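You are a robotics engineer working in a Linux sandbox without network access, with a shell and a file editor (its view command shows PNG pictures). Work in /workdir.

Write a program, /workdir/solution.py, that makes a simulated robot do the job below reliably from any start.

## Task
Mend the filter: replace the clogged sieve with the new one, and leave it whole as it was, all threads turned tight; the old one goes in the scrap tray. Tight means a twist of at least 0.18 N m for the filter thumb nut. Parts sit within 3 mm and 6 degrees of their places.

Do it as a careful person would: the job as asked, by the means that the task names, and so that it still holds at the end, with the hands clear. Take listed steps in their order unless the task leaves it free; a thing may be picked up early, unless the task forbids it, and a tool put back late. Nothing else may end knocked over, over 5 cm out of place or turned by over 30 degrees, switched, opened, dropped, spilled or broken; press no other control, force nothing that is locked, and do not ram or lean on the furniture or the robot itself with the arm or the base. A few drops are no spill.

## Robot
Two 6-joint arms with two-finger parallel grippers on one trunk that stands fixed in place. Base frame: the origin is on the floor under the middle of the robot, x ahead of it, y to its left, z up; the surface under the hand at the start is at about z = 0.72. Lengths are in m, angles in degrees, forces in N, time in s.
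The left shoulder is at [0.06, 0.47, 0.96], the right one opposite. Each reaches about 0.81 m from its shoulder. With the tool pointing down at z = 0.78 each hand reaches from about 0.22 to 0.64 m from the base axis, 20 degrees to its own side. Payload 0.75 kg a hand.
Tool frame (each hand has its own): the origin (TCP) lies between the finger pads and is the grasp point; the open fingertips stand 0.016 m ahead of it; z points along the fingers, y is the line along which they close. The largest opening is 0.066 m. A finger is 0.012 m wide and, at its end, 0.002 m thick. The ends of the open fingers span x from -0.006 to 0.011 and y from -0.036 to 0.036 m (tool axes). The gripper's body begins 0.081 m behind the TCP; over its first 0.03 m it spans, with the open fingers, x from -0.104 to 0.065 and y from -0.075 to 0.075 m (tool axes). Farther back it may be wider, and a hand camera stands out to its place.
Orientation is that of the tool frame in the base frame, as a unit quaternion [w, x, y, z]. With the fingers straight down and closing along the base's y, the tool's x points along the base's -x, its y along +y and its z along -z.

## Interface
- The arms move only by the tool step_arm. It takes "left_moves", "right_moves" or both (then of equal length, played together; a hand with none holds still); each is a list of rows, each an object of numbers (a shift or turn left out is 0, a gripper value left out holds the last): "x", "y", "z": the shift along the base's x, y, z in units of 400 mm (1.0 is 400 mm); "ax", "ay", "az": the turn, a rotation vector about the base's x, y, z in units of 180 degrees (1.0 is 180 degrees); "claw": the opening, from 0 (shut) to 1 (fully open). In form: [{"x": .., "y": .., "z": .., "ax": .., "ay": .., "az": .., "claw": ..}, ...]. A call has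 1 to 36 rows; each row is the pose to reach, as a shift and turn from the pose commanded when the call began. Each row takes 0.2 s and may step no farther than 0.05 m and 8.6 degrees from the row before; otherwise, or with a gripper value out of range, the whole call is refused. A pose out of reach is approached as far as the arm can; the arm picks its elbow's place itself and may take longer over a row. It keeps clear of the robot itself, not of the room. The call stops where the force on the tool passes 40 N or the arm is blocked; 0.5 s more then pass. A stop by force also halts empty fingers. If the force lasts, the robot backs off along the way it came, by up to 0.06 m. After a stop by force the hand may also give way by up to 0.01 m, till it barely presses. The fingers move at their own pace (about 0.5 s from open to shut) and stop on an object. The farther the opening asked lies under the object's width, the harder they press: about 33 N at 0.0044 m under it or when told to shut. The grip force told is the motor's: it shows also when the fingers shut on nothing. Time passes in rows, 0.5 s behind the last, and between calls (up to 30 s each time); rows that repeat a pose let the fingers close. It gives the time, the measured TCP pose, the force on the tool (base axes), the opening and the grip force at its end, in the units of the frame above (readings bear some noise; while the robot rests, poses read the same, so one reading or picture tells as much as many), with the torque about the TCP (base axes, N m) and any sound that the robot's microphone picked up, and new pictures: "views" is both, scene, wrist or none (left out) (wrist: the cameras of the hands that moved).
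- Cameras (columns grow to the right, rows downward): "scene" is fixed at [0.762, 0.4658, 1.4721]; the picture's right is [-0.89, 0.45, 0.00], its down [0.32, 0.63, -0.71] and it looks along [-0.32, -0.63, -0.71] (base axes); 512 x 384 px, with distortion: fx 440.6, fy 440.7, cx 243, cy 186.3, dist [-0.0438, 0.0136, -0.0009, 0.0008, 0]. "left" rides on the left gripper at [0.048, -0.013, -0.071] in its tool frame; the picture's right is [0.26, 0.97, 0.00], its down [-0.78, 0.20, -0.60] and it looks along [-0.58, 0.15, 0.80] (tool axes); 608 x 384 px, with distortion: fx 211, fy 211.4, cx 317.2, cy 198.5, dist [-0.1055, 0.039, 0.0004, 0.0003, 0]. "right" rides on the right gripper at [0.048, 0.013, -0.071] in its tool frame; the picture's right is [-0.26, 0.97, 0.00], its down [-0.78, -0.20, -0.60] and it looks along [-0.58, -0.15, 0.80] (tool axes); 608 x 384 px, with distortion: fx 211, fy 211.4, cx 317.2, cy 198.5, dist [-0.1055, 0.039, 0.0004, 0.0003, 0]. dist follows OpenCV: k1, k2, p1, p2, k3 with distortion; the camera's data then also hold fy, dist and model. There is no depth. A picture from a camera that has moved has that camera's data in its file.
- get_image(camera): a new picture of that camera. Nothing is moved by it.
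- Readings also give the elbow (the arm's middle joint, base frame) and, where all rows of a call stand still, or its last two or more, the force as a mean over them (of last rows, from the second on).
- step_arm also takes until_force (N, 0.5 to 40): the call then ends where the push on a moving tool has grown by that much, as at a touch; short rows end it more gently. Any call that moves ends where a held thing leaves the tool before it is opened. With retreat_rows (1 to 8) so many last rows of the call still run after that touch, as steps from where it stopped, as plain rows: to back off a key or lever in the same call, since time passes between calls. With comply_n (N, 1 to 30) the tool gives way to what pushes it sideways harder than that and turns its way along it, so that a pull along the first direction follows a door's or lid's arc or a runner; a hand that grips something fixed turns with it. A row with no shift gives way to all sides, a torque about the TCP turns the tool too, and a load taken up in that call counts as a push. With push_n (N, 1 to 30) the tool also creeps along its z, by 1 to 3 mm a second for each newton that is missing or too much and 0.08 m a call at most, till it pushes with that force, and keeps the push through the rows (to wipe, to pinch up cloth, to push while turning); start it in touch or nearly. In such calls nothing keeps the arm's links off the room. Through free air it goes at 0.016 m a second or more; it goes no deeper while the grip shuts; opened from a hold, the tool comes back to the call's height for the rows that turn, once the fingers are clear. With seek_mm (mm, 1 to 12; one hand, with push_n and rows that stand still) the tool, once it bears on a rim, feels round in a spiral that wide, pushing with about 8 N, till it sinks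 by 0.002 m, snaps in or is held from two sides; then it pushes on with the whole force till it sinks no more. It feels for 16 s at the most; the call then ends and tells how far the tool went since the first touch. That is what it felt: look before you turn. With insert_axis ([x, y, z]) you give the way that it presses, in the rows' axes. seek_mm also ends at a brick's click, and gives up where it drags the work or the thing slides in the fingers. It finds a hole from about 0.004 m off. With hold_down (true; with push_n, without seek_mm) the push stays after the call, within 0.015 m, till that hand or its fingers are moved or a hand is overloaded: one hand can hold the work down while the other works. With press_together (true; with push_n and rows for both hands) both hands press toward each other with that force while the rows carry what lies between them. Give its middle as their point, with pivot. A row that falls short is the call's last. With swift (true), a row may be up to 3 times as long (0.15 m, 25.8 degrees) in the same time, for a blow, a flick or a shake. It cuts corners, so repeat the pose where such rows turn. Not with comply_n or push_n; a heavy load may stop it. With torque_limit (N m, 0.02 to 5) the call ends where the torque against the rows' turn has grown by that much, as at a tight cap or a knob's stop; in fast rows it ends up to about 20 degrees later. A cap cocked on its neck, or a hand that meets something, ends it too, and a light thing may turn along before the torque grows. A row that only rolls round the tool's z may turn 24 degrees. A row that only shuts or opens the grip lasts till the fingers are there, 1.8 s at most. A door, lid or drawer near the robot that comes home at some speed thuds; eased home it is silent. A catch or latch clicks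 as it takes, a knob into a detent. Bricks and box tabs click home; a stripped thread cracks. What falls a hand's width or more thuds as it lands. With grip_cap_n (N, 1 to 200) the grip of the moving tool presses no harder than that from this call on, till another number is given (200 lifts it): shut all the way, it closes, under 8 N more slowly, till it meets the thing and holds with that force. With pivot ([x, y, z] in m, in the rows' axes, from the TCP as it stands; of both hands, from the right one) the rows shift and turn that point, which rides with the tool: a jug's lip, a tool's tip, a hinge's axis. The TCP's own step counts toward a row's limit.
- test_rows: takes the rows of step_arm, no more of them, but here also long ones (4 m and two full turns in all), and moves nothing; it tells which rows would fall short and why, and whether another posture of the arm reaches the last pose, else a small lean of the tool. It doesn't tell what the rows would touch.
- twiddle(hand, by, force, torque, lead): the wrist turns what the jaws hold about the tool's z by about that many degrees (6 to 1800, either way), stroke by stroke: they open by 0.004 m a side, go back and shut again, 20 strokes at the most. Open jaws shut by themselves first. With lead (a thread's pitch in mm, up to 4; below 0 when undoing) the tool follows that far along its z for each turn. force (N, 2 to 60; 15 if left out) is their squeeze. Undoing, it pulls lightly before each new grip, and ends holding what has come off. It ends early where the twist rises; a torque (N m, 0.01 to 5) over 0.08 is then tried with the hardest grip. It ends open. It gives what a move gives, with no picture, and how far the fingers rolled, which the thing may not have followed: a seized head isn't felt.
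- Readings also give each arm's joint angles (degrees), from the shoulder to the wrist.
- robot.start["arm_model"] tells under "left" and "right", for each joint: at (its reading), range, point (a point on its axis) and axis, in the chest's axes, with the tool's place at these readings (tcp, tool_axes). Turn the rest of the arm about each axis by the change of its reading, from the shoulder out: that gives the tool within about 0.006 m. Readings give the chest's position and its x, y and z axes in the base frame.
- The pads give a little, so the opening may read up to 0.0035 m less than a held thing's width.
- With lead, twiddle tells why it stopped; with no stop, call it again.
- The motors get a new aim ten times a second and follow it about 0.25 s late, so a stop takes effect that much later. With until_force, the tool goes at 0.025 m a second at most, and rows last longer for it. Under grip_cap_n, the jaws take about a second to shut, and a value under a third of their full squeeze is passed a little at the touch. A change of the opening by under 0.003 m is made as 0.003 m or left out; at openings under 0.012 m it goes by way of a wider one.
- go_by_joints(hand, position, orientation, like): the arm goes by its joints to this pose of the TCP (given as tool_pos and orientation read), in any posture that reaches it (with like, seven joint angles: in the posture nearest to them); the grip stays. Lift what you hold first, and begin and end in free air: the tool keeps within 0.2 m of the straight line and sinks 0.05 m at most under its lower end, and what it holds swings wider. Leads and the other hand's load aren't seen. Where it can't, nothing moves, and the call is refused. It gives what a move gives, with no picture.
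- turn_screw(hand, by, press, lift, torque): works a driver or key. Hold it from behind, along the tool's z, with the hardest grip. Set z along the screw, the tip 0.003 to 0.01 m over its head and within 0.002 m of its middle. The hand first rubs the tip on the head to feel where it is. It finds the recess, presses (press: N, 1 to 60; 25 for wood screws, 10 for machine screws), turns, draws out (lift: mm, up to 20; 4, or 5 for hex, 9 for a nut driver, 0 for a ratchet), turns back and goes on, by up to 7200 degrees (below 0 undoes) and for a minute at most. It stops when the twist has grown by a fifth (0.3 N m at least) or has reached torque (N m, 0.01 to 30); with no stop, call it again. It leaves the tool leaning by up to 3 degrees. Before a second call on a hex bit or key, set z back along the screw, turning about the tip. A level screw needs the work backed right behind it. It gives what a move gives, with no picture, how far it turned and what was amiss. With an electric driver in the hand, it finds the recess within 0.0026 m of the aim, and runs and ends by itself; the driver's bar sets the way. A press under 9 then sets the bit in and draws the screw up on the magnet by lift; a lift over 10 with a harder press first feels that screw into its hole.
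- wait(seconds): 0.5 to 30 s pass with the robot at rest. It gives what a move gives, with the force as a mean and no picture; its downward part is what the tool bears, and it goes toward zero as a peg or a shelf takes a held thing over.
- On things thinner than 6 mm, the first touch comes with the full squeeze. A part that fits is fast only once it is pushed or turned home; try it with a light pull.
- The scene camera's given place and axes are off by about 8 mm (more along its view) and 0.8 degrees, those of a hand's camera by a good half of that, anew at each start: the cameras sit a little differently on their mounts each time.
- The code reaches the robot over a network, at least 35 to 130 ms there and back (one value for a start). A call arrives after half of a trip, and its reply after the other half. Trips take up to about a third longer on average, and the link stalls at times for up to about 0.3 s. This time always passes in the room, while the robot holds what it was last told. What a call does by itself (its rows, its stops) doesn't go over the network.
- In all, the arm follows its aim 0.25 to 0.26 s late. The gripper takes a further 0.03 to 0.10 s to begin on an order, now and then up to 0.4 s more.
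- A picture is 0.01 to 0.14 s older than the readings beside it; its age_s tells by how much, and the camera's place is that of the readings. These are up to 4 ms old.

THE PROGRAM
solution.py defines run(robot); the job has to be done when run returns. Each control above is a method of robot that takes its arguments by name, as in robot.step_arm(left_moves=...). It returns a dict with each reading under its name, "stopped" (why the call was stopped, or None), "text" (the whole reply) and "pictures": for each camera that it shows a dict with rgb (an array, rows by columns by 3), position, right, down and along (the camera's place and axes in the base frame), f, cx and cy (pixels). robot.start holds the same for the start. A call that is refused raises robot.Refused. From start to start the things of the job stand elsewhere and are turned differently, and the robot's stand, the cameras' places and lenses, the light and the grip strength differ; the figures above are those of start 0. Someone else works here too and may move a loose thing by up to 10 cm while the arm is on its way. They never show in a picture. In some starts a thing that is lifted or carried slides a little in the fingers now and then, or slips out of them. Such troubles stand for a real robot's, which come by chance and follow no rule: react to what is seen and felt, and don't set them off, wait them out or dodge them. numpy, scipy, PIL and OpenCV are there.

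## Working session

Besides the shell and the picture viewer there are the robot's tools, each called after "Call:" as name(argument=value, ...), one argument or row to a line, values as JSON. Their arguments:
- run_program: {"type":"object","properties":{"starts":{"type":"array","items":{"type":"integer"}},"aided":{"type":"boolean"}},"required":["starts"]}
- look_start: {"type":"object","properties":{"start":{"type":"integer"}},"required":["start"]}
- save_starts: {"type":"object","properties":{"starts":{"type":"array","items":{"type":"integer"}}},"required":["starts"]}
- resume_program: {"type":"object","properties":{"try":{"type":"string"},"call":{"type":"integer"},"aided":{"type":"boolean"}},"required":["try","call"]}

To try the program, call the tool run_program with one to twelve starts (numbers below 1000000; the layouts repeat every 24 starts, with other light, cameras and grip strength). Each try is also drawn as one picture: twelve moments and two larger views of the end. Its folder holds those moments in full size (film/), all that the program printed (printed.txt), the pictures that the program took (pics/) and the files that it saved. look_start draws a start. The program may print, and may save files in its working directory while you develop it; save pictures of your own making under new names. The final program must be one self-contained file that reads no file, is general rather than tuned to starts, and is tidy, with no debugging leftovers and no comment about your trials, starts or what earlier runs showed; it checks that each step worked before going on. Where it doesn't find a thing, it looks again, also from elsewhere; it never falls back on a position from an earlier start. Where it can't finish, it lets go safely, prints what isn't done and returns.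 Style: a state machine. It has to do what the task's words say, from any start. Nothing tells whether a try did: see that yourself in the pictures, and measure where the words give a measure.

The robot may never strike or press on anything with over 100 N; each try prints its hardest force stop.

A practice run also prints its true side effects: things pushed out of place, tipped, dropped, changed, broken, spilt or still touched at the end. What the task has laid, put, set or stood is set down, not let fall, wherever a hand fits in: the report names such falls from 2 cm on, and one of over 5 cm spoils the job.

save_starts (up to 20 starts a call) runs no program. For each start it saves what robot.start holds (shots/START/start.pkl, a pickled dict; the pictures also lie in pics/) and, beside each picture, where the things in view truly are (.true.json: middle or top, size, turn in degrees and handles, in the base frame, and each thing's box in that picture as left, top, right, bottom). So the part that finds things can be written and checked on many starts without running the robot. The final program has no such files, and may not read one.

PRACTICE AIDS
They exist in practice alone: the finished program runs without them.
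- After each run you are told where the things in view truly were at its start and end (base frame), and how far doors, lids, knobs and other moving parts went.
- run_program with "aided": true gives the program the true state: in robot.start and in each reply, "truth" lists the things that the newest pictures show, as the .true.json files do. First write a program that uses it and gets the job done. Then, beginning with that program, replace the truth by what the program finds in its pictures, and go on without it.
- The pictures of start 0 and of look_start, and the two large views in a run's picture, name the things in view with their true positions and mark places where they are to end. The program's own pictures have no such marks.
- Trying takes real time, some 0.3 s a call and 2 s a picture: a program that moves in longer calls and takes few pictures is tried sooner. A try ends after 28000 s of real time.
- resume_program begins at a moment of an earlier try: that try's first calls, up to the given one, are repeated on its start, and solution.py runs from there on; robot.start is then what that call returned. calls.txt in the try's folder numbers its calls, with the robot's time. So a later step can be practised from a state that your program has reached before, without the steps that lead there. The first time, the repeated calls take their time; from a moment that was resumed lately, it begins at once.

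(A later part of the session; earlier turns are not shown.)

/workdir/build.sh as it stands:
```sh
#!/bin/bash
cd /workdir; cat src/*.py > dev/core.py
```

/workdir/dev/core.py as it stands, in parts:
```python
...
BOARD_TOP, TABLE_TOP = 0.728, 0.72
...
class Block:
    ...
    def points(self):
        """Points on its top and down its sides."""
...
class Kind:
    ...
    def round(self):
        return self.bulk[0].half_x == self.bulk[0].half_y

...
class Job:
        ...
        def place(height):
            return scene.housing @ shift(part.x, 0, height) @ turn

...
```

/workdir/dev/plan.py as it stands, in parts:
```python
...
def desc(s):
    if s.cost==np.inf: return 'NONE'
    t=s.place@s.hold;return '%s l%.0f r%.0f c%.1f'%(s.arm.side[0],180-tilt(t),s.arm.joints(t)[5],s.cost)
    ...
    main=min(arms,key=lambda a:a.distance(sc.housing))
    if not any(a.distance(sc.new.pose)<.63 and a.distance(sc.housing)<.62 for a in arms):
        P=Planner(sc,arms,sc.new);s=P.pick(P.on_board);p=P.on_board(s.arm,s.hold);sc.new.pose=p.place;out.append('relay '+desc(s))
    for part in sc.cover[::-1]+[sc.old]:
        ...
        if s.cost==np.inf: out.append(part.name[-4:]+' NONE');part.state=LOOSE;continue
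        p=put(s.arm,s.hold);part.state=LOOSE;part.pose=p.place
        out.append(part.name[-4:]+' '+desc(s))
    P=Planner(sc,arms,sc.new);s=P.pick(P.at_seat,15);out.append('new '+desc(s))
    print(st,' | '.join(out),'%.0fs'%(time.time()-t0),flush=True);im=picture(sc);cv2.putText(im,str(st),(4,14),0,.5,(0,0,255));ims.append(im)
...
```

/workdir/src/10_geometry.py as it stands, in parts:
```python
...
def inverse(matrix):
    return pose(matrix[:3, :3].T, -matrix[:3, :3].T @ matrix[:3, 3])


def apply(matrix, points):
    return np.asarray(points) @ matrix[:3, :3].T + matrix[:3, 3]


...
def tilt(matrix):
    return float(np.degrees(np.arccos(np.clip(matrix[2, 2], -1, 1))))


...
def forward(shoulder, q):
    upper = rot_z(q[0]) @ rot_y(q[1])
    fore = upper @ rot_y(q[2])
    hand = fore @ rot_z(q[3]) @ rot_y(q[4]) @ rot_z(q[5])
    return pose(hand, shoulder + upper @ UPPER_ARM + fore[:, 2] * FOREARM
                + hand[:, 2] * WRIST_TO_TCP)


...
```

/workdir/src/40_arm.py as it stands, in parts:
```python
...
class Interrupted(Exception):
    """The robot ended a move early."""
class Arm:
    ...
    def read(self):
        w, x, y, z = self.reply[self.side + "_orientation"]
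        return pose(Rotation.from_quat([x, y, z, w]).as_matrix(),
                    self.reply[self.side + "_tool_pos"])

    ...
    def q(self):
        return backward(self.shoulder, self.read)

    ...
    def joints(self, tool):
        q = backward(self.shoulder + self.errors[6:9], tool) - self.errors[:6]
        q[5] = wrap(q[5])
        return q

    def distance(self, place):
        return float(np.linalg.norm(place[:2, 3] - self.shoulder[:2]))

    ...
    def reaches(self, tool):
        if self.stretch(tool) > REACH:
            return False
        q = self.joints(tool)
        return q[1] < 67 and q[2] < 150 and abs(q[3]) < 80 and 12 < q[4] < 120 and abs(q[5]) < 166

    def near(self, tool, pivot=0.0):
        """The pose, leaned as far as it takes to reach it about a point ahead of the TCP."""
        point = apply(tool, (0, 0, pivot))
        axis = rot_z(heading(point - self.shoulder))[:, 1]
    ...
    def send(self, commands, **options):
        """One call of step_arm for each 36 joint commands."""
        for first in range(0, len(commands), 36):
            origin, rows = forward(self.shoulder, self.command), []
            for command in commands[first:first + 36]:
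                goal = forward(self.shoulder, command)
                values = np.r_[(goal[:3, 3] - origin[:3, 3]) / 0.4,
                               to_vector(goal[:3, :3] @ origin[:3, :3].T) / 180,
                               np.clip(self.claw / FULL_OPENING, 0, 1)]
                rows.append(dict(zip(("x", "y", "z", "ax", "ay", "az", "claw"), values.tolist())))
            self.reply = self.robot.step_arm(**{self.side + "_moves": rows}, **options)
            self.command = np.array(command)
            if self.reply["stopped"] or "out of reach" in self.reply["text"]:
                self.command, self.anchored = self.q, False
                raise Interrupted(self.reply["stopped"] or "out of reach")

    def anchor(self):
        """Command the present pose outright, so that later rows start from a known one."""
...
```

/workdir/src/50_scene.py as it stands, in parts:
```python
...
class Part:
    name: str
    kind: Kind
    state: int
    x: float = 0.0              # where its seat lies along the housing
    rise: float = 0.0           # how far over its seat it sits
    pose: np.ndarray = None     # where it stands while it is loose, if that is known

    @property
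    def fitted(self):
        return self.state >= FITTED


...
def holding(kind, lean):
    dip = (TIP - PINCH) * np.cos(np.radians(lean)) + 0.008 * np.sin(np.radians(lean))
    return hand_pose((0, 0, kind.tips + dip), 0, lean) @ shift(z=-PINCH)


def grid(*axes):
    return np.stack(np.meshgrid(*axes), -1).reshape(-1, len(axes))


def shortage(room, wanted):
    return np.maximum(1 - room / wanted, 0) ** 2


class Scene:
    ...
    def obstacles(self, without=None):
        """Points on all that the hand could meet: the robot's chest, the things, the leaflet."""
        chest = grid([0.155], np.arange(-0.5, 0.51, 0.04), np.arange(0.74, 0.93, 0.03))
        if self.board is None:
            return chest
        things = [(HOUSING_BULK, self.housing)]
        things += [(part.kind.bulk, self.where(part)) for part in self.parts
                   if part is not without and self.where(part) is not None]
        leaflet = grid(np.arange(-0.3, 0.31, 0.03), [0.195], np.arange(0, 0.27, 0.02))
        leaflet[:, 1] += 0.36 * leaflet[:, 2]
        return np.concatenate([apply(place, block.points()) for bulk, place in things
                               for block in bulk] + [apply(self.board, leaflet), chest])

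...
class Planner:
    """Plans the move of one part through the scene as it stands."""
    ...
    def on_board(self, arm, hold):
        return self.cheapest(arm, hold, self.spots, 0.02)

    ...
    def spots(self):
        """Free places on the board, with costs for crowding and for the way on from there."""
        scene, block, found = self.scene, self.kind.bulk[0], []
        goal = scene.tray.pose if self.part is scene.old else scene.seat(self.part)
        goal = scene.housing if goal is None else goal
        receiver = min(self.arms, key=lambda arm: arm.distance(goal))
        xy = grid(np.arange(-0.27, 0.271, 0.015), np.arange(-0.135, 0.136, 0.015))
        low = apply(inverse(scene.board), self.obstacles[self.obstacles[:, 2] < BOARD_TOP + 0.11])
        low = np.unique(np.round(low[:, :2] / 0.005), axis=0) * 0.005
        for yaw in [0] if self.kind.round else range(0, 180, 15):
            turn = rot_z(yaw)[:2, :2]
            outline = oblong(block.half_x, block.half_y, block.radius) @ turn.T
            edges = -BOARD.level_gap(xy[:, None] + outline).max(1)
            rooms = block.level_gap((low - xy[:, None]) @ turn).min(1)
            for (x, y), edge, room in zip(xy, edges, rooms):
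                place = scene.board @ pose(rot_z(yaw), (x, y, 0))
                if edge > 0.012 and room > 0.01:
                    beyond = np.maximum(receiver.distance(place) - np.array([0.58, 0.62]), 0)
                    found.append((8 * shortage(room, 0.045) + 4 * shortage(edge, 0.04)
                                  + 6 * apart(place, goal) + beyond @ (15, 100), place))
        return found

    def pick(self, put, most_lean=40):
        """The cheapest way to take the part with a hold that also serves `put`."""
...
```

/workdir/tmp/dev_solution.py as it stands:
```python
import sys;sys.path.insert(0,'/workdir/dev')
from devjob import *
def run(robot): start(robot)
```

```bash
cd /workdir && cp tmp/dev_solution.py solution.py && python3 - <<'E'
p='src/40_arm.py';s=open(p).read()
s=s.replace('''        q = self.joints(tool)
        return q[1] < 67 and q[2] < 150 and abs(q[3]) < 80 and 12 < q[4] < 120 and abs(q[5]) < 166
''','''        q = self.joints(tool)
        tcp, back = apply(forward(self.shoulder, q), [(0, 0, 0), (-0.104, 0, -0.1)])
        clear_of_trunk = min(tcp[0] - 0.265, back[0] - 0.186) > -0.3 * (tcp[2] - TABLE_TOP - 0.02)
        return (clear_of_trunk and q[1] < 67 and q[2] < 150 and abs(q[3]) < 80
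                and 12 < q[4] < 120 and abs(q[5]) < 166)
''')
s=s.replace('''            if self.reply["stopped"] or "out of reach" in self.reply["text"]:
                self.command, self.anchored = self.q, False
                raise Interrupted(self.reply["stopped"] or "out of reach")
''','''            if self.reply["stopped"] or "out of reach" in self.reply["text"]:
                self.command, self.anchored = self.q, False
                if self.reply["stopped"] or np.abs(self.q - command).max() > 4:
                    raise Interrupted(self.reply["stopped"] or "a pose was out of reach")
''')
open(p,'w').write(s)
p='src/50_scene.py';s=open(p).read()
s=s.replace('''        """Points on all that the hand could meet: the robot's chest, the things, the leaflet."""
        chest = grid([0.155], np.arange(-0.5, 0.51, 0.04), np.arange(0.74, 0.93, 0.03))
        if self.board is None:
            return chest
''','''        """Points on all that the hand could meet: the things and the leaflet behind the board."""
        if self.board is None:
            return np.zeros((1, 3))
''').replace("[apply(self.board, leaflet), chest])","[apply(self.board, leaflet)])")
s=s.replace('''    pose: np.ndarray = None     # where it stands while it is loose, if that is known
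''','''    pose: np.ndarray = None     # where it stands while it is loose, if that is known
    berth: np.ndarray = None    # the place on the board that is kept free for it
''')
s=s.replace('''        low = apply(inverse(scene.board), self.obstacles[self.obstacles[:, 2] < BOARD_TOP + 0.11])
        low = np.unique(np.round(low[:, :2] / 0.005), axis=0) * 0.005
''','''        taken = [self.obstacles[self.obstacles[:, 2] < BOARD_TOP + 0.11]]
        taken += [apply(other.berth, other.kind.bulk[0].points()) for other in scene.parts
                  if other is not self.part and other.berth is not None]
        low = apply(inverse(scene.board), np.concatenate(taken))[:, :2]
        low = np.unique(np.round(low / 0.005), axis=0) * 0.005
''')
s=s.replace("8 * shortage(room, 0.045)","8 * shortage(room, 0.04)")
open(p,'w').write(s)
p='dev/plan.py';s=open(p).read()
s=s.replace("    if not any(a.distance(sc.new.pose)<.63 and a.distance(sc.housing)<.62 for a in arms):\n","""    for part in (sc.bar,sc.ring,sc.dome):
        P=Planner(sc,arms,part);part.berth=min(replace(s,cost=s.cost+lean/6) for lean in(0,12) for s in [P.on_board(main,holding(part.kind,lean))]).place
    if 0:
""").replace("part.pose=p.place\n","part.pose=p.place;part.berth=None\n").replace("P.pick(P.at_seat,15);out.append('new '+desc(s))","""P.pick(P.at_seat,40);out.append('new '+desc(s))
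    if s.arm is None or 180-tilt(s.place@s.hold)>16:
        s=P.pick(P.on_board);p=P.on_board(s.arm,s.hold);sc.new.pose=p.place;out.append('relay '+desc(s));P=Planner(sc,arms,sc.new);out.append(desc(P.pick(P.at_seat,15)))""")
open(p,'w').write(s)
E
./build.sh; timeout 560 python3 dev/plan.py | cut -c1-240
```

```text
0  nut r l0 r4 c3.2 |  nut r l9 r-5 c5.9 |  bar r l0 r-18 c1.8 | dome r l4 r-6 c7.5 | ring r l0 r-6 c4.7 | ieve r l0 r-6 c1.0 | new l l40 r-16 c8.7 | relay l l25 r-7 c9.3 | r l0 r6 c1.0 4s
1  nut r l0 r1 c2.8 |  nut l l6 r-0 c2.2 |  bar r l4 r1 c3.1 | dome r l4 r1 c3.5 | ring r l2 r1 c5.0 | ieve r l4 r1 c4.4 | new l l35 r3 c6.8 | relay l l35 r3 c9.5 | r l2 r-6 c2.6 3s
2  nut r l0 r-4 c0.8 |  nut l l9 r1 c6.5 |  bar l l0 r79 c5.4 | dome l l9 r-6 c5.9 | ring r l0 r-5 c4.6 | ieve r l0 r-5 c1.5 | new l l30 r14 c6.0 | relay l l30 r14 c10.3 | l l15 r-3 c3.4 3s
3  nut l l0 r9 c1.7 |  nut l l0 r-4 c1.1 |  bar l l0 r62 c1.9 | dome l l0 r14 c1.2 | ring l l0 r14 c3.7 | ieve l l15 r-30 c4.6 | new l l0 r-0 c0.9 3s
4  nut r l0 r3 c2.1 |  nut r l0 r5 c2.5 |  bar r l0 r-8 c2.4 | dome r l6 r4 c3.7 | ring r l0 r4 c4.2 | ieve r l0 r4 c1.0 | new l l35 r8 c6.6 | relay l l30 r7 c9.2 | r l12 r21 c3.6 3s
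5  nut r l0 r-2 c3.0 |  nut r l9 r-2 c4.1 |  bar r l0 r-2 c3.6 | dome r l9 r-2 c5.5 | ring r l0 r-2 c4.0 | ieve r l0 r-2 c1.0 | new l l35 r11 c6.6 | relay l l35 r11 c12.9 | l l12 r-7 c3.5 5s
6  nut r l0 r-4 c3.2 |  nut r l9 r-1 c4.4 |  bar r l0 r-14 c1.9 | dome r l20 r-3 c12.0 | ring r l0 r-2 c3.4 | ieve r l0 r-2 c1.0 | new l l20 r-5 c4.3 | relay l l12 r-4 c9.2 | r l6 r0 c2.8 4s
7  nut l l12 r-12 c3.7 |  nut l l0 r0 c1.6 |  bar l l12 r73 c4.6 | dome l l4 r-5 c2.3 | ring l l4 r20 c5.7 | ieve l l20 r-25 c5.0 | new l l4 r-5 c2.1 3s
8  nut r l0 r2 c3.0 |  nut l l2 r1 c1.6 |  bar r l0 r23 c1.6 | dome l l15 r-6 c12.1 | ring r l4 r-26 c5.5 | ieve r l0 r-1 c1.0 | new l l12 r2 c3.2 5s
9  nut r l0 r-3 c3.0 |  nut l l15 r-6 c3.5 |  bar r l0 r8 c2.6 | dome r l2 r-4 c4.4 | ring r l0 r-4 c4.8 | ieve r l0 r-4 c1.2 | new l l25 r2 c5.3 | relay l l25 r2 c7.9 | r l4 r-5 c2.3 3s
10  nut r l0 r-5 c4.1 |  nut r l4 r-1 c4.7 |  bar r l0 r39 c3.4 | dome r l9 r3 c5.9 | ring r l0 r3 c8.2 | ieve r l0 r3 c1.0 | new l l15 r-6 c3.8 9s
11  nut l l4 r1 c2.2 |  nut l l0 r-1 c1.2 |  bar l l0 r54 c1.8 | dome l l0 r6 c1.2 | ring l l0 r6 c3.7 | ieve l l15 r-40 c4.3 | new l l0 r-3 c1.0 3s
12  nut l l2 r-1 c2.0 |  nut l l0 r-3 c1.1 |  bar l l0 r51 c1.8 | dome l l0 r3 c1.0 | ring l l0 r3 c3.4 | ieve l l9 r-38 c3.7 | new l l0 r-3 c1.0 3s
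13  nut r l2 r-2 c2.9 |  nut r l0 r-2 c3.7 |  bar r l0 r-2 c1.4 | dome r l12 r-3 c4.3 | ring r l2 r48 c6.1 | ieve r l0 r-2 c1.4 | new l l25 r-2 c5.3 | relay l l9 r-1 c3.5 | r l12 r57 c4.4 7s
14  nut r l0 r-1 c3.0 |  nut r l15 r2 c4.3 |  bar r l0 r-11 c2.1 | dome r l0 r1 c2.7 | ring r l0 r1 c5.7 | ieve r l0 r1 c1.0 | new l l35 r12 c6.6 | relay l l30 r10 c10.6 | r l0 r2 c1.0 3s
15  nut l l0 r3 c1.1 |  nut l l0 r2 c1.2 |  bar l l0 r57 c1.8 | dome l l0 r9 c1.1 | ring l l0 r9 c3.5 | ieve l l6 r-31 c3.2 | new l l0 r2 c0.9 3s
16  nut l l0 r4 c1.4 |  nut l l0 r1 c1.2 |  bar l l0 r44 c1.8 | dome l l0 r-4 c1.1 | ring l l0 r-4 c3.1 | ieve l l9 r-47 c3.6 | new l l0 r4 c1.0 3s
17  nut r l0 r3 c2.5 |  nut r l15 r3 c5.4 |  bar r l0 r3 c2.5 | dome r l2 r3 c5.7 | ring r l0 r3 c4.7 | ieve r l0 r3 c1.1 | new l l25 r9 c5.2 | relay l l25 r9 c9.9 | r l0 r-5 c1.1 3s
18  nut r l0 r-5 c3.1 |  nut r l15 r7 c6.4 |  bar r l0 r6 c1.6 | dome r l25 r-11 c13.2 | ring r l0 r-6 c4.0 | ieve r l0 r-6 c1.1 | new l l30 r-7 c5.7 | relay l l15 r-4 c9.6 | r l0 r-6 c1.1 4s
19  nut r l0 r3 c3.5 |  nut r l15 r-7 c6.2 |  bar r l0 r46 c3.8 | dome r l0 r-2 c4.2 | ring r l0 r-2 c5.8 | ieve r l0 r-2 c1.4 | new l l35 r-15 c6.9 | relay l l20 r-8 c8.0 | r l15 r49 c4.4 3s
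20  nut r l0 r-6 c3.7 |  nut l l12 r6 c4.9 |  bar r l0 r16 c1.5 | dome r l0 r4 c4.1 | ring r l0 r4 c7.9 | ieve r l0 r4 c1.0 | new l l15 r7 c3.5 6s
21  nut l l9 r-6 c3.1 |  nut l l0 r4 c1.2 |  bar l l0 r47 c1.9 | dome l l0 r-1 c1.2 | ring l l0 r-1 c3.1 | ieve l l15 r-47 c4.6 | new l l0 r-3 c1.1 3s
22  nut r l0 r-5 c1.8 |  nut r l0 r-4 c3.2 |  bar r l0 r-5 c2.3 | dome r l0 r-5 c1.8 | ring r l0 r-5 c3.4 | ieve r l0 r-5 c1.0 | new l l25 r4 c5.3 | relay l l25 r4 c9.6 | l l9 r3 c2.9 4s
23  nut r l0 r-3 c0.9 |  nut l l6 r0 c5.1 |  bar l l2 r-78 c3.8 | dome l l12 r8 c4.1 | ring l l0 r-29 c4.4 | ieve r l0 r6 c1.8 | new l l25 r3 c4.9 | relay l l25 r3 c9.6 | l l15 r12 c4.2 4s
```

View /workdir/tmp/a.png

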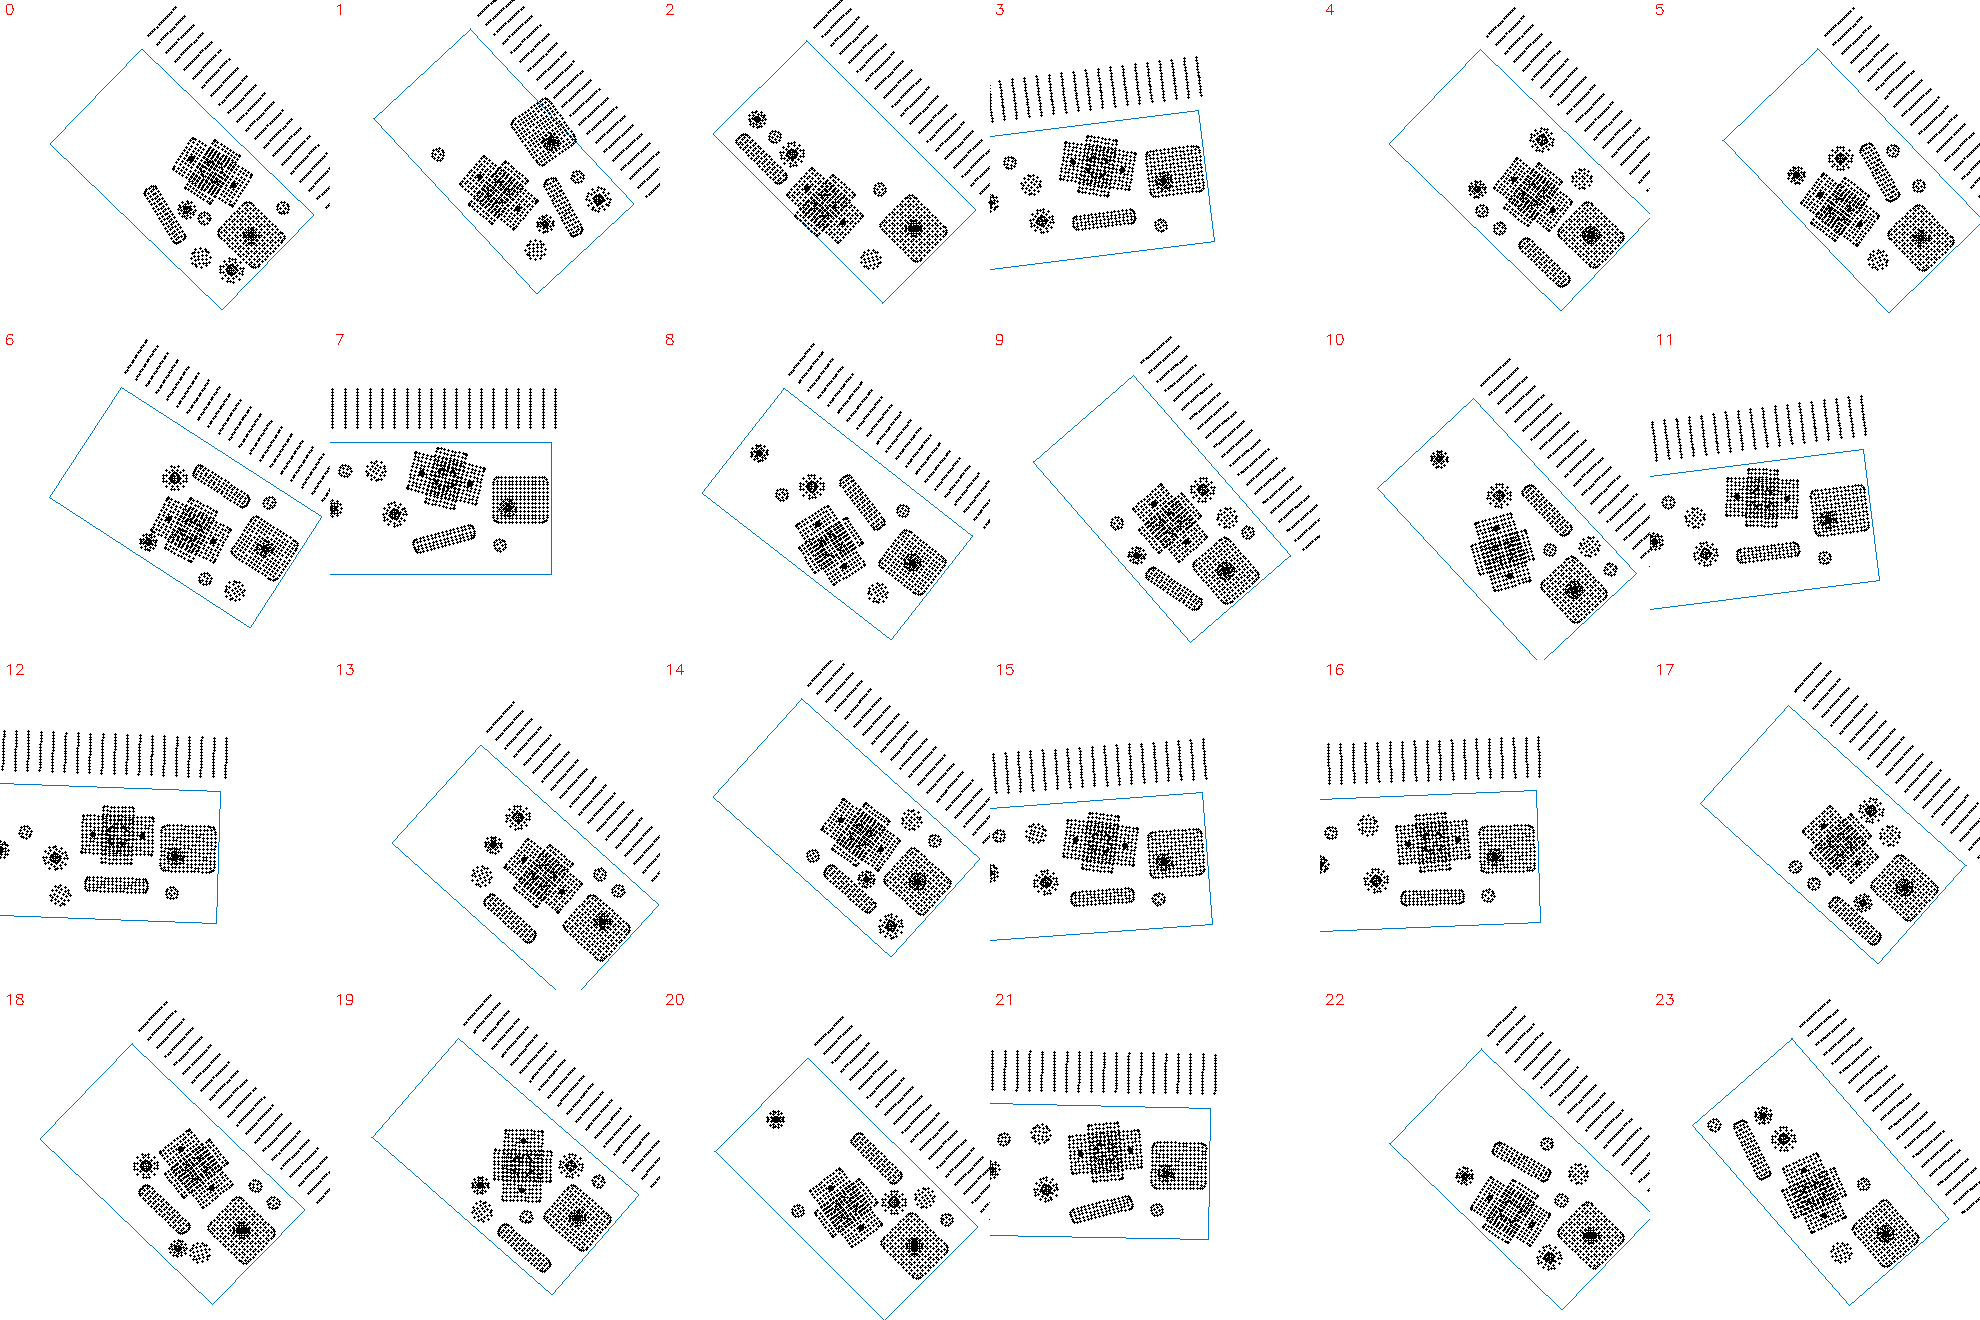

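```bash
cd /workdir && wc -l src/*.py && cat src/60_job.py
```

```text
  131 src/10_geometry.py
  352 src/20_vision.py
  178 src/30_parts.py
  263 src/40_arm.py
  203 src/50_scene.py
  460 src/60_job.py
 1587 total


# --------------------------------------------------------------------------------------
# The job: a state machine. Each state is a method that returns the next one.
# --------------------------------------------------------------------------------------

HOVER = 0.04
PITCH = 0.00125
STROKE = 165
MOST_SETBACKS = 25


class Setback(Exception):
    """A step did not come out as it should."""


class Job:
    def __init__(self, robot):
        self.robot, self.scene = robot, Scene()
        self.arms = [Arm(robot, side) for side in ("left", "right")]
        self.arm = self.part = self.hold = None
        self.measured, self.setbacks = [], 0
        self.scene_offset = np.eye(4)

    def run(self, state):
        while state is not None:
            self.checkpoint(state)  # DEV
            try:
                state = state()
            except (Setback, Interrupted, self.robot.Refused) as trouble:
                print("Setback:", trouble)
                self.setbacks += 1
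                state = self.recover if self.setbacks < MOST_SETBACKS else None

    # ---- moving

    def use(self, arm):
        """Make room for this arm."""
        for other in self.arms:
            if other is not arm:
                self.park(other)
        self.arm = arm
        return arm

    def park(self, arm):
        goal = hand_pose((0.3, 0.96 * arm.shoulder[1], 1.05), 0)
        if apart(arm.tool, goal) > 0.05:
            self.arm = arm
            self.travel(goal)

    def travel(self, goal):
        """Take the hand to a pose by the lowest way that clears everything."""
        arm, start = self.arm, self.arm.tool
        held = self.part if self.hold is not None else None
        obstacles = self.scene.obstacles(held)

        def clearance(tool):
            gaps = [hand_gap(apply(inverse(tool), obstacles), max(arm.claw, arm.opening))]
            if held:
                points = apply(self.hold @ inverse(tool), obstacles)
                gaps += [block.gap(points).min() for block in held.kind.bulk]
            return min(gaps)

        for height in np.arange(min(start[2, 3], goal[2, 3]), 1.08, 0.008):
            up, over = (arm.near(shift(z=max(height - end[2, 3], 0)) @ end) for end in (start, goal))
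            path = [arm.joints(up)] + arm.line(arm.joints(up), arm.joints(over), 0.015)
            if all(clearance(arm.tool_at(q)) > 0.014 for q in path):
                break
        if up[2, 3] - start[2, 3] > 0.003:
            arm.move(up)
        arm.move(over)
        if over[2, 3] - goal[2, 3] > 0.003:
            arm.move(arm.near(goal), pace=0.015)

    def approach(self, tool, above):
        """Go straight down to a pose, and steady the hand on the way."""
        self.arm.move(self.arm.near(shift(z=above) @ tool), pace=0.012)
        self.arm.settle(self.arm.near(shift(z=above) @ tool), 0.0015, 0.003, 2)
        self.arm.move(shift(z=0.002) @ tool, pace=0.008)

    def lower(self, place):
        """Put the held part on what lies under `place`; returns how far over it it rests."""
        for depth in (0.004, 0.009):
            self.arm.move(shift(z=-depth) @ place @ self.hold, pace=0.004, free=False)
            over = self.held_pose()[2, 3] - place[2, 3]
            if over > 0.002 - depth:
                break
        return over

    def release(self):
        self.arm.grip(self.part.kind.opening)
        self.hold = None
        self.arm.move(self.arm.near(shift(z=HOVER) @ self.arm.tool), pace=0.01)

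    # ---- seeing

    def look(self):
        return self.arm.hide_fingers(self.arm.look())

    def scene_shot(self):
        shot = Shot(self.robot.get_image(camera="scene")["pictures"]["scene"])
        shot.camera = self.scene_offset @ shot.camera
        return shot

    def held_pose(self):
        return self.arm.tool @ inverse(self.hold)

    def track(self, shot):
        """Correct the housing's pose, above all at the seat of the part in hand."""
        scene, part = self.scene, self.part
        point = (part.x, 0, part.kind.gates[0])
        held = [] if self.hold is None else [(part.kind.model, self.held_pose())]
        for far, hunts in ((1, 1), (4, 3), (20, 6)):
            doubt = spread([0.002 * far, 0.002 * far, 0.0007], [0.3, 0.3, 1 + 0.5 * far],
                           shift(*point))
            fit = locate(shot, scene.housing_model(), scene.housing, doubt, held, hunts, 0.55)
            self.say("track", fit, scene.housing)  # DEV
            if fit.quality > 0.5 and fit.count > 50:
                scene.housing = levelled(fit.pose, point, BOARD_TOP)
                return
        raise Setback("the housing doesn't show as it should")

    def recognise(self, shot, part, guess):
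        """The pose of a loose part if it stands upright near `guess`."""
        kind, scene = part.kind, self.scene
        point = (0, 0, kind.tips)
        fit = locate(shot, kind.model + kind.holes, guess,
                     spread([0.004, 0.004, 0.001], [0.5, 0.5, 3], shift(*point)),
                     scene.occluders(part) + [(PLATE + STUDS + CUP, scene.housing)])
        self.say("recognise " + part.name, fit, guess)  # DEV
        if fit.quality > 0.55 and fit.count >= 30:
            return levelled(fit.pose, point, guess[2, 3])

    def candidates(self, shots, part):
        scene = self.scene
        found = spot(shots, part.kind, scene.board[:3, 3], 0.38, lambda xy: scene.vacant(xy, part))
        return [guess for score, guess in found if score > 0.55]

    def find(self, shot, part):
        """Look for a loose part where it was, then all over the picture."""
        place = None if part.pose is None else self.recognise(shot, part, part.pose)
        if place is None:
            for guess in self.candidates([shot], part):
                place = self.recognise(shot, part, guess)
                if place is not None:
                    break
        if place is not None:
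            part.pose = place
        return place is not None

    def check_hold(self, shot):
        """See how the part lies in the fingers."""
        kind, pinch = self.part.kind, self.hold @ shift(z=PINCH)
        for doubt, hunts, needed in ((spread([0.0015, 0.0004, 0.001], [0.4, 1, 0.4], pinch), 1, 0.6),
                                     (spread([0.005, 0.0006, 0.005], [1, 8, 1], pinch), 3, 0.45)):
            fit = locate(shot, kind.model + kind.holes, self.held_pose(), doubt, (), hunts)
            self.say("hold", fit, self.held_pose())  # DEV
            if fit.quality > needed:
                self.hold = inverse(fit.pose) @ self.arm.tool
                return
        raise Setback(f"the {self.part.name} doesn't show in the fingers")

    # ---- states: getting to know the scene

    def find_filter(self):
        scene = self.scene
        shot = Shot(self.robot.start["pictures"]["scene"])
        score, place = spot_filter(shot, (0.48, 0.03), 0.42)[0]
        if score < 0.6:
            raise Setback("the filter doesn't show")
        scene.housing, scene.board = place, spot_board([shot], place)[1]
        return self.survey

    def survey(self):
        """Calibrate both arms on the filter, then map the board."""
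        scene, rough = self.scene, self.scene.housing
        first, second = sorted(self.arms, key=lambda arm: arm.distance(rough))
        shots = self.measure(first, 0.1)
        self.scene_offset = shift(*(scene.housing - rough)[:3, 3])
        shots += self.measure(second, 0.0005)
        shots.append(self.scene_shot())
        scene.board = spot_board(shots, scene.housing)[1]
        for part in (scene.tray, scene.new):
            part.pose = next(iter(self.candidates(shots, part)), None)
        return self.choose

    def measure(self, arm, leeway):
        """Calibrate an arm by looking at the filter from several sides; returns the pictures."""
        scene, model = self.scene, self.scene.housing_model()
        sightings, mounts, shots = [], [], []
        self.use(arm)
        for distance, roll, lean in ((0.15, 0, 0), (0.12, 70, 0), (0.12, 150, 0), (0.1, 0, 15),
                                     (0.12, -70, 0), (0.11, -150, 0), (0.1, 0, -8)):
            self.travel(arm.viewpoint(apply(scene.housing, (0, 0, 0.06)), distance, roll, lean))
            shot = arm.look()
            if len(mounts) < 4:
                shot.camera = inverse(arm.tool) @ shot.camera
                size = 1 if mounts else 2.5
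                fit = locate(shot, finger_edges(arm.opening), np.eye(4), spread(
                    0.0024 * size, 0.25 * size, shift(*shot.camera[:3, 3])), hunts=3)
                self.say("fingers", fit, np.eye(4))  # DEV
                if fit.quality > 0.6:
                    mounts.append((inverse(shot.camera) @ fit.pose, fit.information))
                    scene.housing = arm.calibrate(sightings, mounts, scene.housing, leeway)
                shot.camera = arm.camera_at(arm.q)
            shots.append((arm.hide_fingers(shot), arm.q))
            fit = self.sight_filter(shot, model, len(sightings) > 1)
            self.say("sight", fit, scene.housing)  # DEV
            if fit.quality > 0.62:
                sightings.append((arm.q, inverse(shot.camera) @ fit.pose, fit.information))
                scene.housing = arm.calibrate(sightings, mounts, scene.housing, leeway)
        if len(sightings) < 4 or not mounts:
            raise Setback(f"the {arm.side} hand's camera doesn't show the filter well enough")
        for shot, q in shots:
            shot.camera = arm.camera_at(q)
        return [shot for shot, _ in shots]

    def sight_filter(self, shot, model, trusted):
        housing, fits = self.scene.housing, []
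        if trusted:
            frame = shift(*apply(inverse(housing), self.arm.tool[:3, 3]))
            fits.append(locate(shot, model, housing, spread(0.003, 1.2, frame), hunts=2))
        if not fits or fits[0].quality < 0.65:
            guess = spot_filter(shot, housing[:3, 3], 0.16)[0][1]
            if guess[:3, 0] @ housing[:3, 0] < 0:
                guess = guess @ pose(rot_z(180))
            doubt = spread([0.004, 0.004, 0.007], [3.5, 3.5, 3], shift(z=0.093))
            fits.append(locate(shot, model, guess, doubt, hunts=5))
        return max(fits, key=lambda fit: fit.quality)

    def search(self):
        """Look for a loose part: from the scene camera, then from over the board."""
        scene, part = self.scene, self.part
        places = self.candidates([self.scene_shot()], part)
        places += [scene.board @ shift(x, y) for x in (0, -0.19, 0.19) for y in (-0.08, 0.08)]
        for place in places:
            arm = self.use(min(self.arms, key=lambda arm: arm.distance(place)))
            arm.claw = FULL_OPENING
            self.travel(arm.viewpoint(place[:3, 3], 0.16))
            if self.find(self.look(), part):
                return self.choose
        raise Setback(f"the {part.name} isn't to be found")

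    # ---- states: deciding

    def choose(self):
        """The next step, by what is where."""
        scene = self.scene
        for self.part in (scene.tray, scene.new):
            if not self.part.fitted and self.part.pose is None:
                return self.search
        if scene.old.fitted:
            if scene.bar.fitted and not any(arm.distance(scene.new.pose) < 0.63 and
                                            arm.distance(scene.housing) < 0.62 for arm in self.arms):
                self.part = scene.new
                return self.take
            self.part = next(part for part in scene.cover[::-1] + [scene.old] if part.fitted)
            return self.take if self.part.state == FITTED else self.unscrew
        if not scene.in_tray(scene.old.pose):
            self.part = scene.old
            return self.search if scene.old.pose is None else self.take
        for self.part in [scene.new] + scene.cover:
            if not self.part.fitted:
                return self.search if self.part.pose is None else self.take
            if self.part.kind is NUT and self.part.state == FITTED:
                return self.screw_on
        for self.part in scene.nuts:
            if self.part.state != TIGHT:
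                return self.tighten
        return self.finish

    def recover(self):
        for arm in self.arms:
            arm.anchored = False
        return None

    def finish(self):
        for arm in self.arms:
            self.park(arm)

    # ---- states: moving parts

    def take(self):
        scene, part, kind = self.scene, self.part, self.part.kind
        planner, stance = Planner(scene, self.arms, part), Stance()
        if part is scene.old:
            stance, self.onward = planner.pick(planner.in_tray), self.scrap
        elif not scene.old.fitted and not part.fitted:
            stance, self.onward = planner.pick(planner.at_seat, 15), self.fit
        if stance.arm is None:
            stance, self.onward = planner.pick(planner.on_board), self.set_down
        if stance.arm is None:
            raise Setback(f"no hand can take the {part.name}")
        arm, believed = self.use(stance.arm), scene.where(part)
        arm.claw = kind.opening
        self.travel(shift(z=HOVER) @ stance.place @ stance.hold)
        shot = self.look()
        if part.fitted:
            self.track(shot)
        elif not self.find(shot, part):
            part.pose = None
            return self.choose
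        change = scene.where(part) @ inverse(believed)
        if apart(change @ believed, believed) > 0.012:
            return self.choose
        if kind.round:
            change = shift(*(scene.where(part) - believed)[:3, 3])
        place = change @ stance.place
        tool = place @ stance.hold
        self.approach(tool, 0.018)
        arm.settle(tool, 0.001, 0.0008, 1.0, point=np.array([0, 0, PINCH]))
        hold = inverse(place) @ arm.tool
        if abs(arm.clamp(kind.force) - kind.width) > 0.004:
            raise Setback(f"the fingers missed the {part.name}")
        self.hold = hold @ shift(y=apply(inverse(hold), (0, 0, kind.tips))[1])
        lift = BOARD_TOP + kind.gates[0] + 0.008 - place[2, 3] if part.fitted else 0.02
        arm.move(shift(z=0.009) @ tool, pace=0.004, free=False)
        if arm.tool[2, 3] - tool[2, 3] < 0.003:
            raise Setback(f"the {part.name} doesn't come up")
        part.state, part.pose = HELD, None
        arm.move(arm.near(shift(z=lift) @ tool), pace=0.008)
        return self.onward

    def set_down(self):
        return self.put(Planner(self.scene, self.arms, self.part).on_board(self.arm, self.hold))

    def scrap(self):
        return self.put(Planner(self.scene, self.arms, self.part).in_tray(self.arm, self.hold))

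    def put(self, stance):
        arm, part = self.arm, self.part
        if stance.arm is None:
            raise Setback(f"there is no place for the {part.name}")
        self.travel(shift(z=HOVER) @ stance.place @ self.hold)
        self.check_hold(self.look())
        self.approach(shift(z=0.002) @ stance.place @ self.hold, 0.012)
        over = self.lower(stance.place)
        self.say("rests %.1f" % (over * 1e3))  # DEV
        part.state, part.pose = LOOSE, levelled(self.held_pose(), (0, 0, 0), stance.place[2, 3])
        self.release()
        if not self.scene.in_tray(part.pose) and not self.find(self.look(), part):
            part.pose = None
        return self.choose

    def fit(self):
        scene, arm, part, kind = self.scene, self.arm, self.part, self.part.kind
        stance = Planner(scene, self.arms, part).at_seat(arm, self.hold)
        if stance.arm is None:
            return self.set_down
        turn = pose((inverse(scene.housing) @ stance.place)[:3, :3])

        def place(height):
            return scene.housing @ shift(part.x, 0, height) @ turn

        self.travel(place(kind.gates[0] + 0.02) @ self.hold)
        arm.move(arm.near(place(kind.gates[0] + 0.008) @ self.hold), pace=0.008)
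        shot = self.look()
        self.check_hold(shot)
        self.track(shot)
        for gate in kind.gates:
            self.enter(place(gate))
        over = self.lower(place(kind.seat + part.rise))
        self.say("rests %.1f" % (over * 1e3))  # DEV
        if over > 0.003:
            raise Setback(f"the {part.name} doesn't go home")
        part.state = FITTED
        self.release()
        self.track(self.look())
        return self.choose

    def enter(self, gate):
        """Take the held part's foot down past a rim."""
        arm, foot = self.arm, inverse(self.hold)[:3, 3]
        for offset in np.r_[[(0, 0)] * 2, circle(0.001, count=6), circle(0.002, count=8)]:
            goal = shift(*offset) @ gate @ self.hold
            arm.move(shift(z=0.003) @ goal, pace=0.006)
            arm.settle(shift(z=0.0025) @ goal, 0.0005, 0.0015, 0.8, point=foot)
            self.say("over gate", Fit(self.held_pose(), 0, 0, 0), gate)  # DEV
            arm.move(shift(z=-0.006) @ goal, pace=0.002, free=False)
            self.say("in gate", Fit(self.held_pose(), 0, 0, 0), gate)  # DEV
            if self.held_pose()[2, 3] < gate[2, 3] - (0.003 if self.part.kind is not RING or gate[2, 3] > .78 else 0.0015):
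                return
        raise Setback(f"the {self.part.name} doesn't go in")

    # ---- states: the nuts

    def nut_pose(self, roll):
        """The pose in which the fingers hold the nut with the wrist at this roll."""
        arm, nut = self.arm, self.part
        point = apply(self.scene.seat(nut), (0, 0, NUT.tips + TIP - PINCH))
        tool = arm.near(hand_pose(point, heading(point - arm.shoulder)) @ shift(z=-PINCH), PINCH)
        dip = 0.02 * np.sin(np.radians(tilt(tool)))
        q = arm.joints(shift(z=max(dip + 0.002 - NUT.tips - nut.rise, 0)) @ tool)
        q[5] = roll
        return arm.tool_at(q)

    def go_to_nut(self, roll):
        seat = self.scene.seat(self.part)
        arm = self.use(min(self.arms, key=lambda arm: arm.distance(seat)))
        arm.claw = NUT.opening
        self.travel(shift(z=HOVER) @ self.nut_pose(roll))
        self.track(self.look())
        self.approach(self.nut_pose(roll), 0.016)

    def grasp_nut(self, roll, force):
        arm = self.arm
        if abs(arm.q[5] - roll) > 20:
            arm.grip(NUT.opening)
            arm.move(shift(z=0.005) @ arm.tool)
            arm.grip(NUT.opening)
            arm.roll(roll)
        self.track(self.look())
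        error = arm.settle(self.nut_pose(roll), 0.0007, 0.001, 1.5, point=np.array([0, 0, PINCH]))
        if abs(arm.clamp(force) - NUT.width) > 0.004:
            raise Setback("the fingers missed the nut")
        self.say("grasped %.1f" % error)  # DEV

    def nut_is_free(self):
        """Pull at the nut lightly."""
        arm, tool = self.arm, self.arm.tool
        arm.move(shift(z=0.007) @ tool, pace=0.004, free=False)
        self.say("pull %.1f" % ((arm.tool[2, 3] - tool[2, 3]) * 1e3))  # DEV
        if arm.tool[2, 3] - tool[2, 3] < 0.0035:
            return False
        arm.move(shift(z=-0.001) @ tool, pace=0.004, free=False)
        return True

    def leave_nut(self):
        self.arm.grip(NUT.opening)
        self.arm.move(self.arm.near(shift(z=0.03) @ self.arm.tool), pace=0.01)

    def unscrew(self):
        nut = self.part
        self.go_to_nut(STROKE)
        for _ in range(14):
            self.grasp_nut(STROKE, 33 if nut.state == TIGHT else 14)
            if nut.state == TIGHT:
                self.arm.roll(STROKE - 40)
                self.say("broke")  # DEV
            for roll in (90, 0, -90):  # DEV
                self.arm.roll(roll, grip_cap_n=14.0)  # DEV
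                self.say("roll", Fit(self.arm.tool, 0, 0, 0), self.nut_pose(roll))  # DEV
            self.arm.roll(-STROKE, grip_cap_n=14.0)
            nut.state, nut.rise = THREADED, min(nut.rise + PITCH * 2 * STROKE / 360, 0.008)
            if nut.rise > 0.004 and self.nut_is_free():
                nut.state = FITTED
                self.leave_nut()
                return self.choose
        raise Setback("the nut doesn't come off")

    def screw_on(self):
        return None

    def tighten(self):
        return None


def run(robot):
    job = Job(robot)
    job.run(job.find_filter)
```

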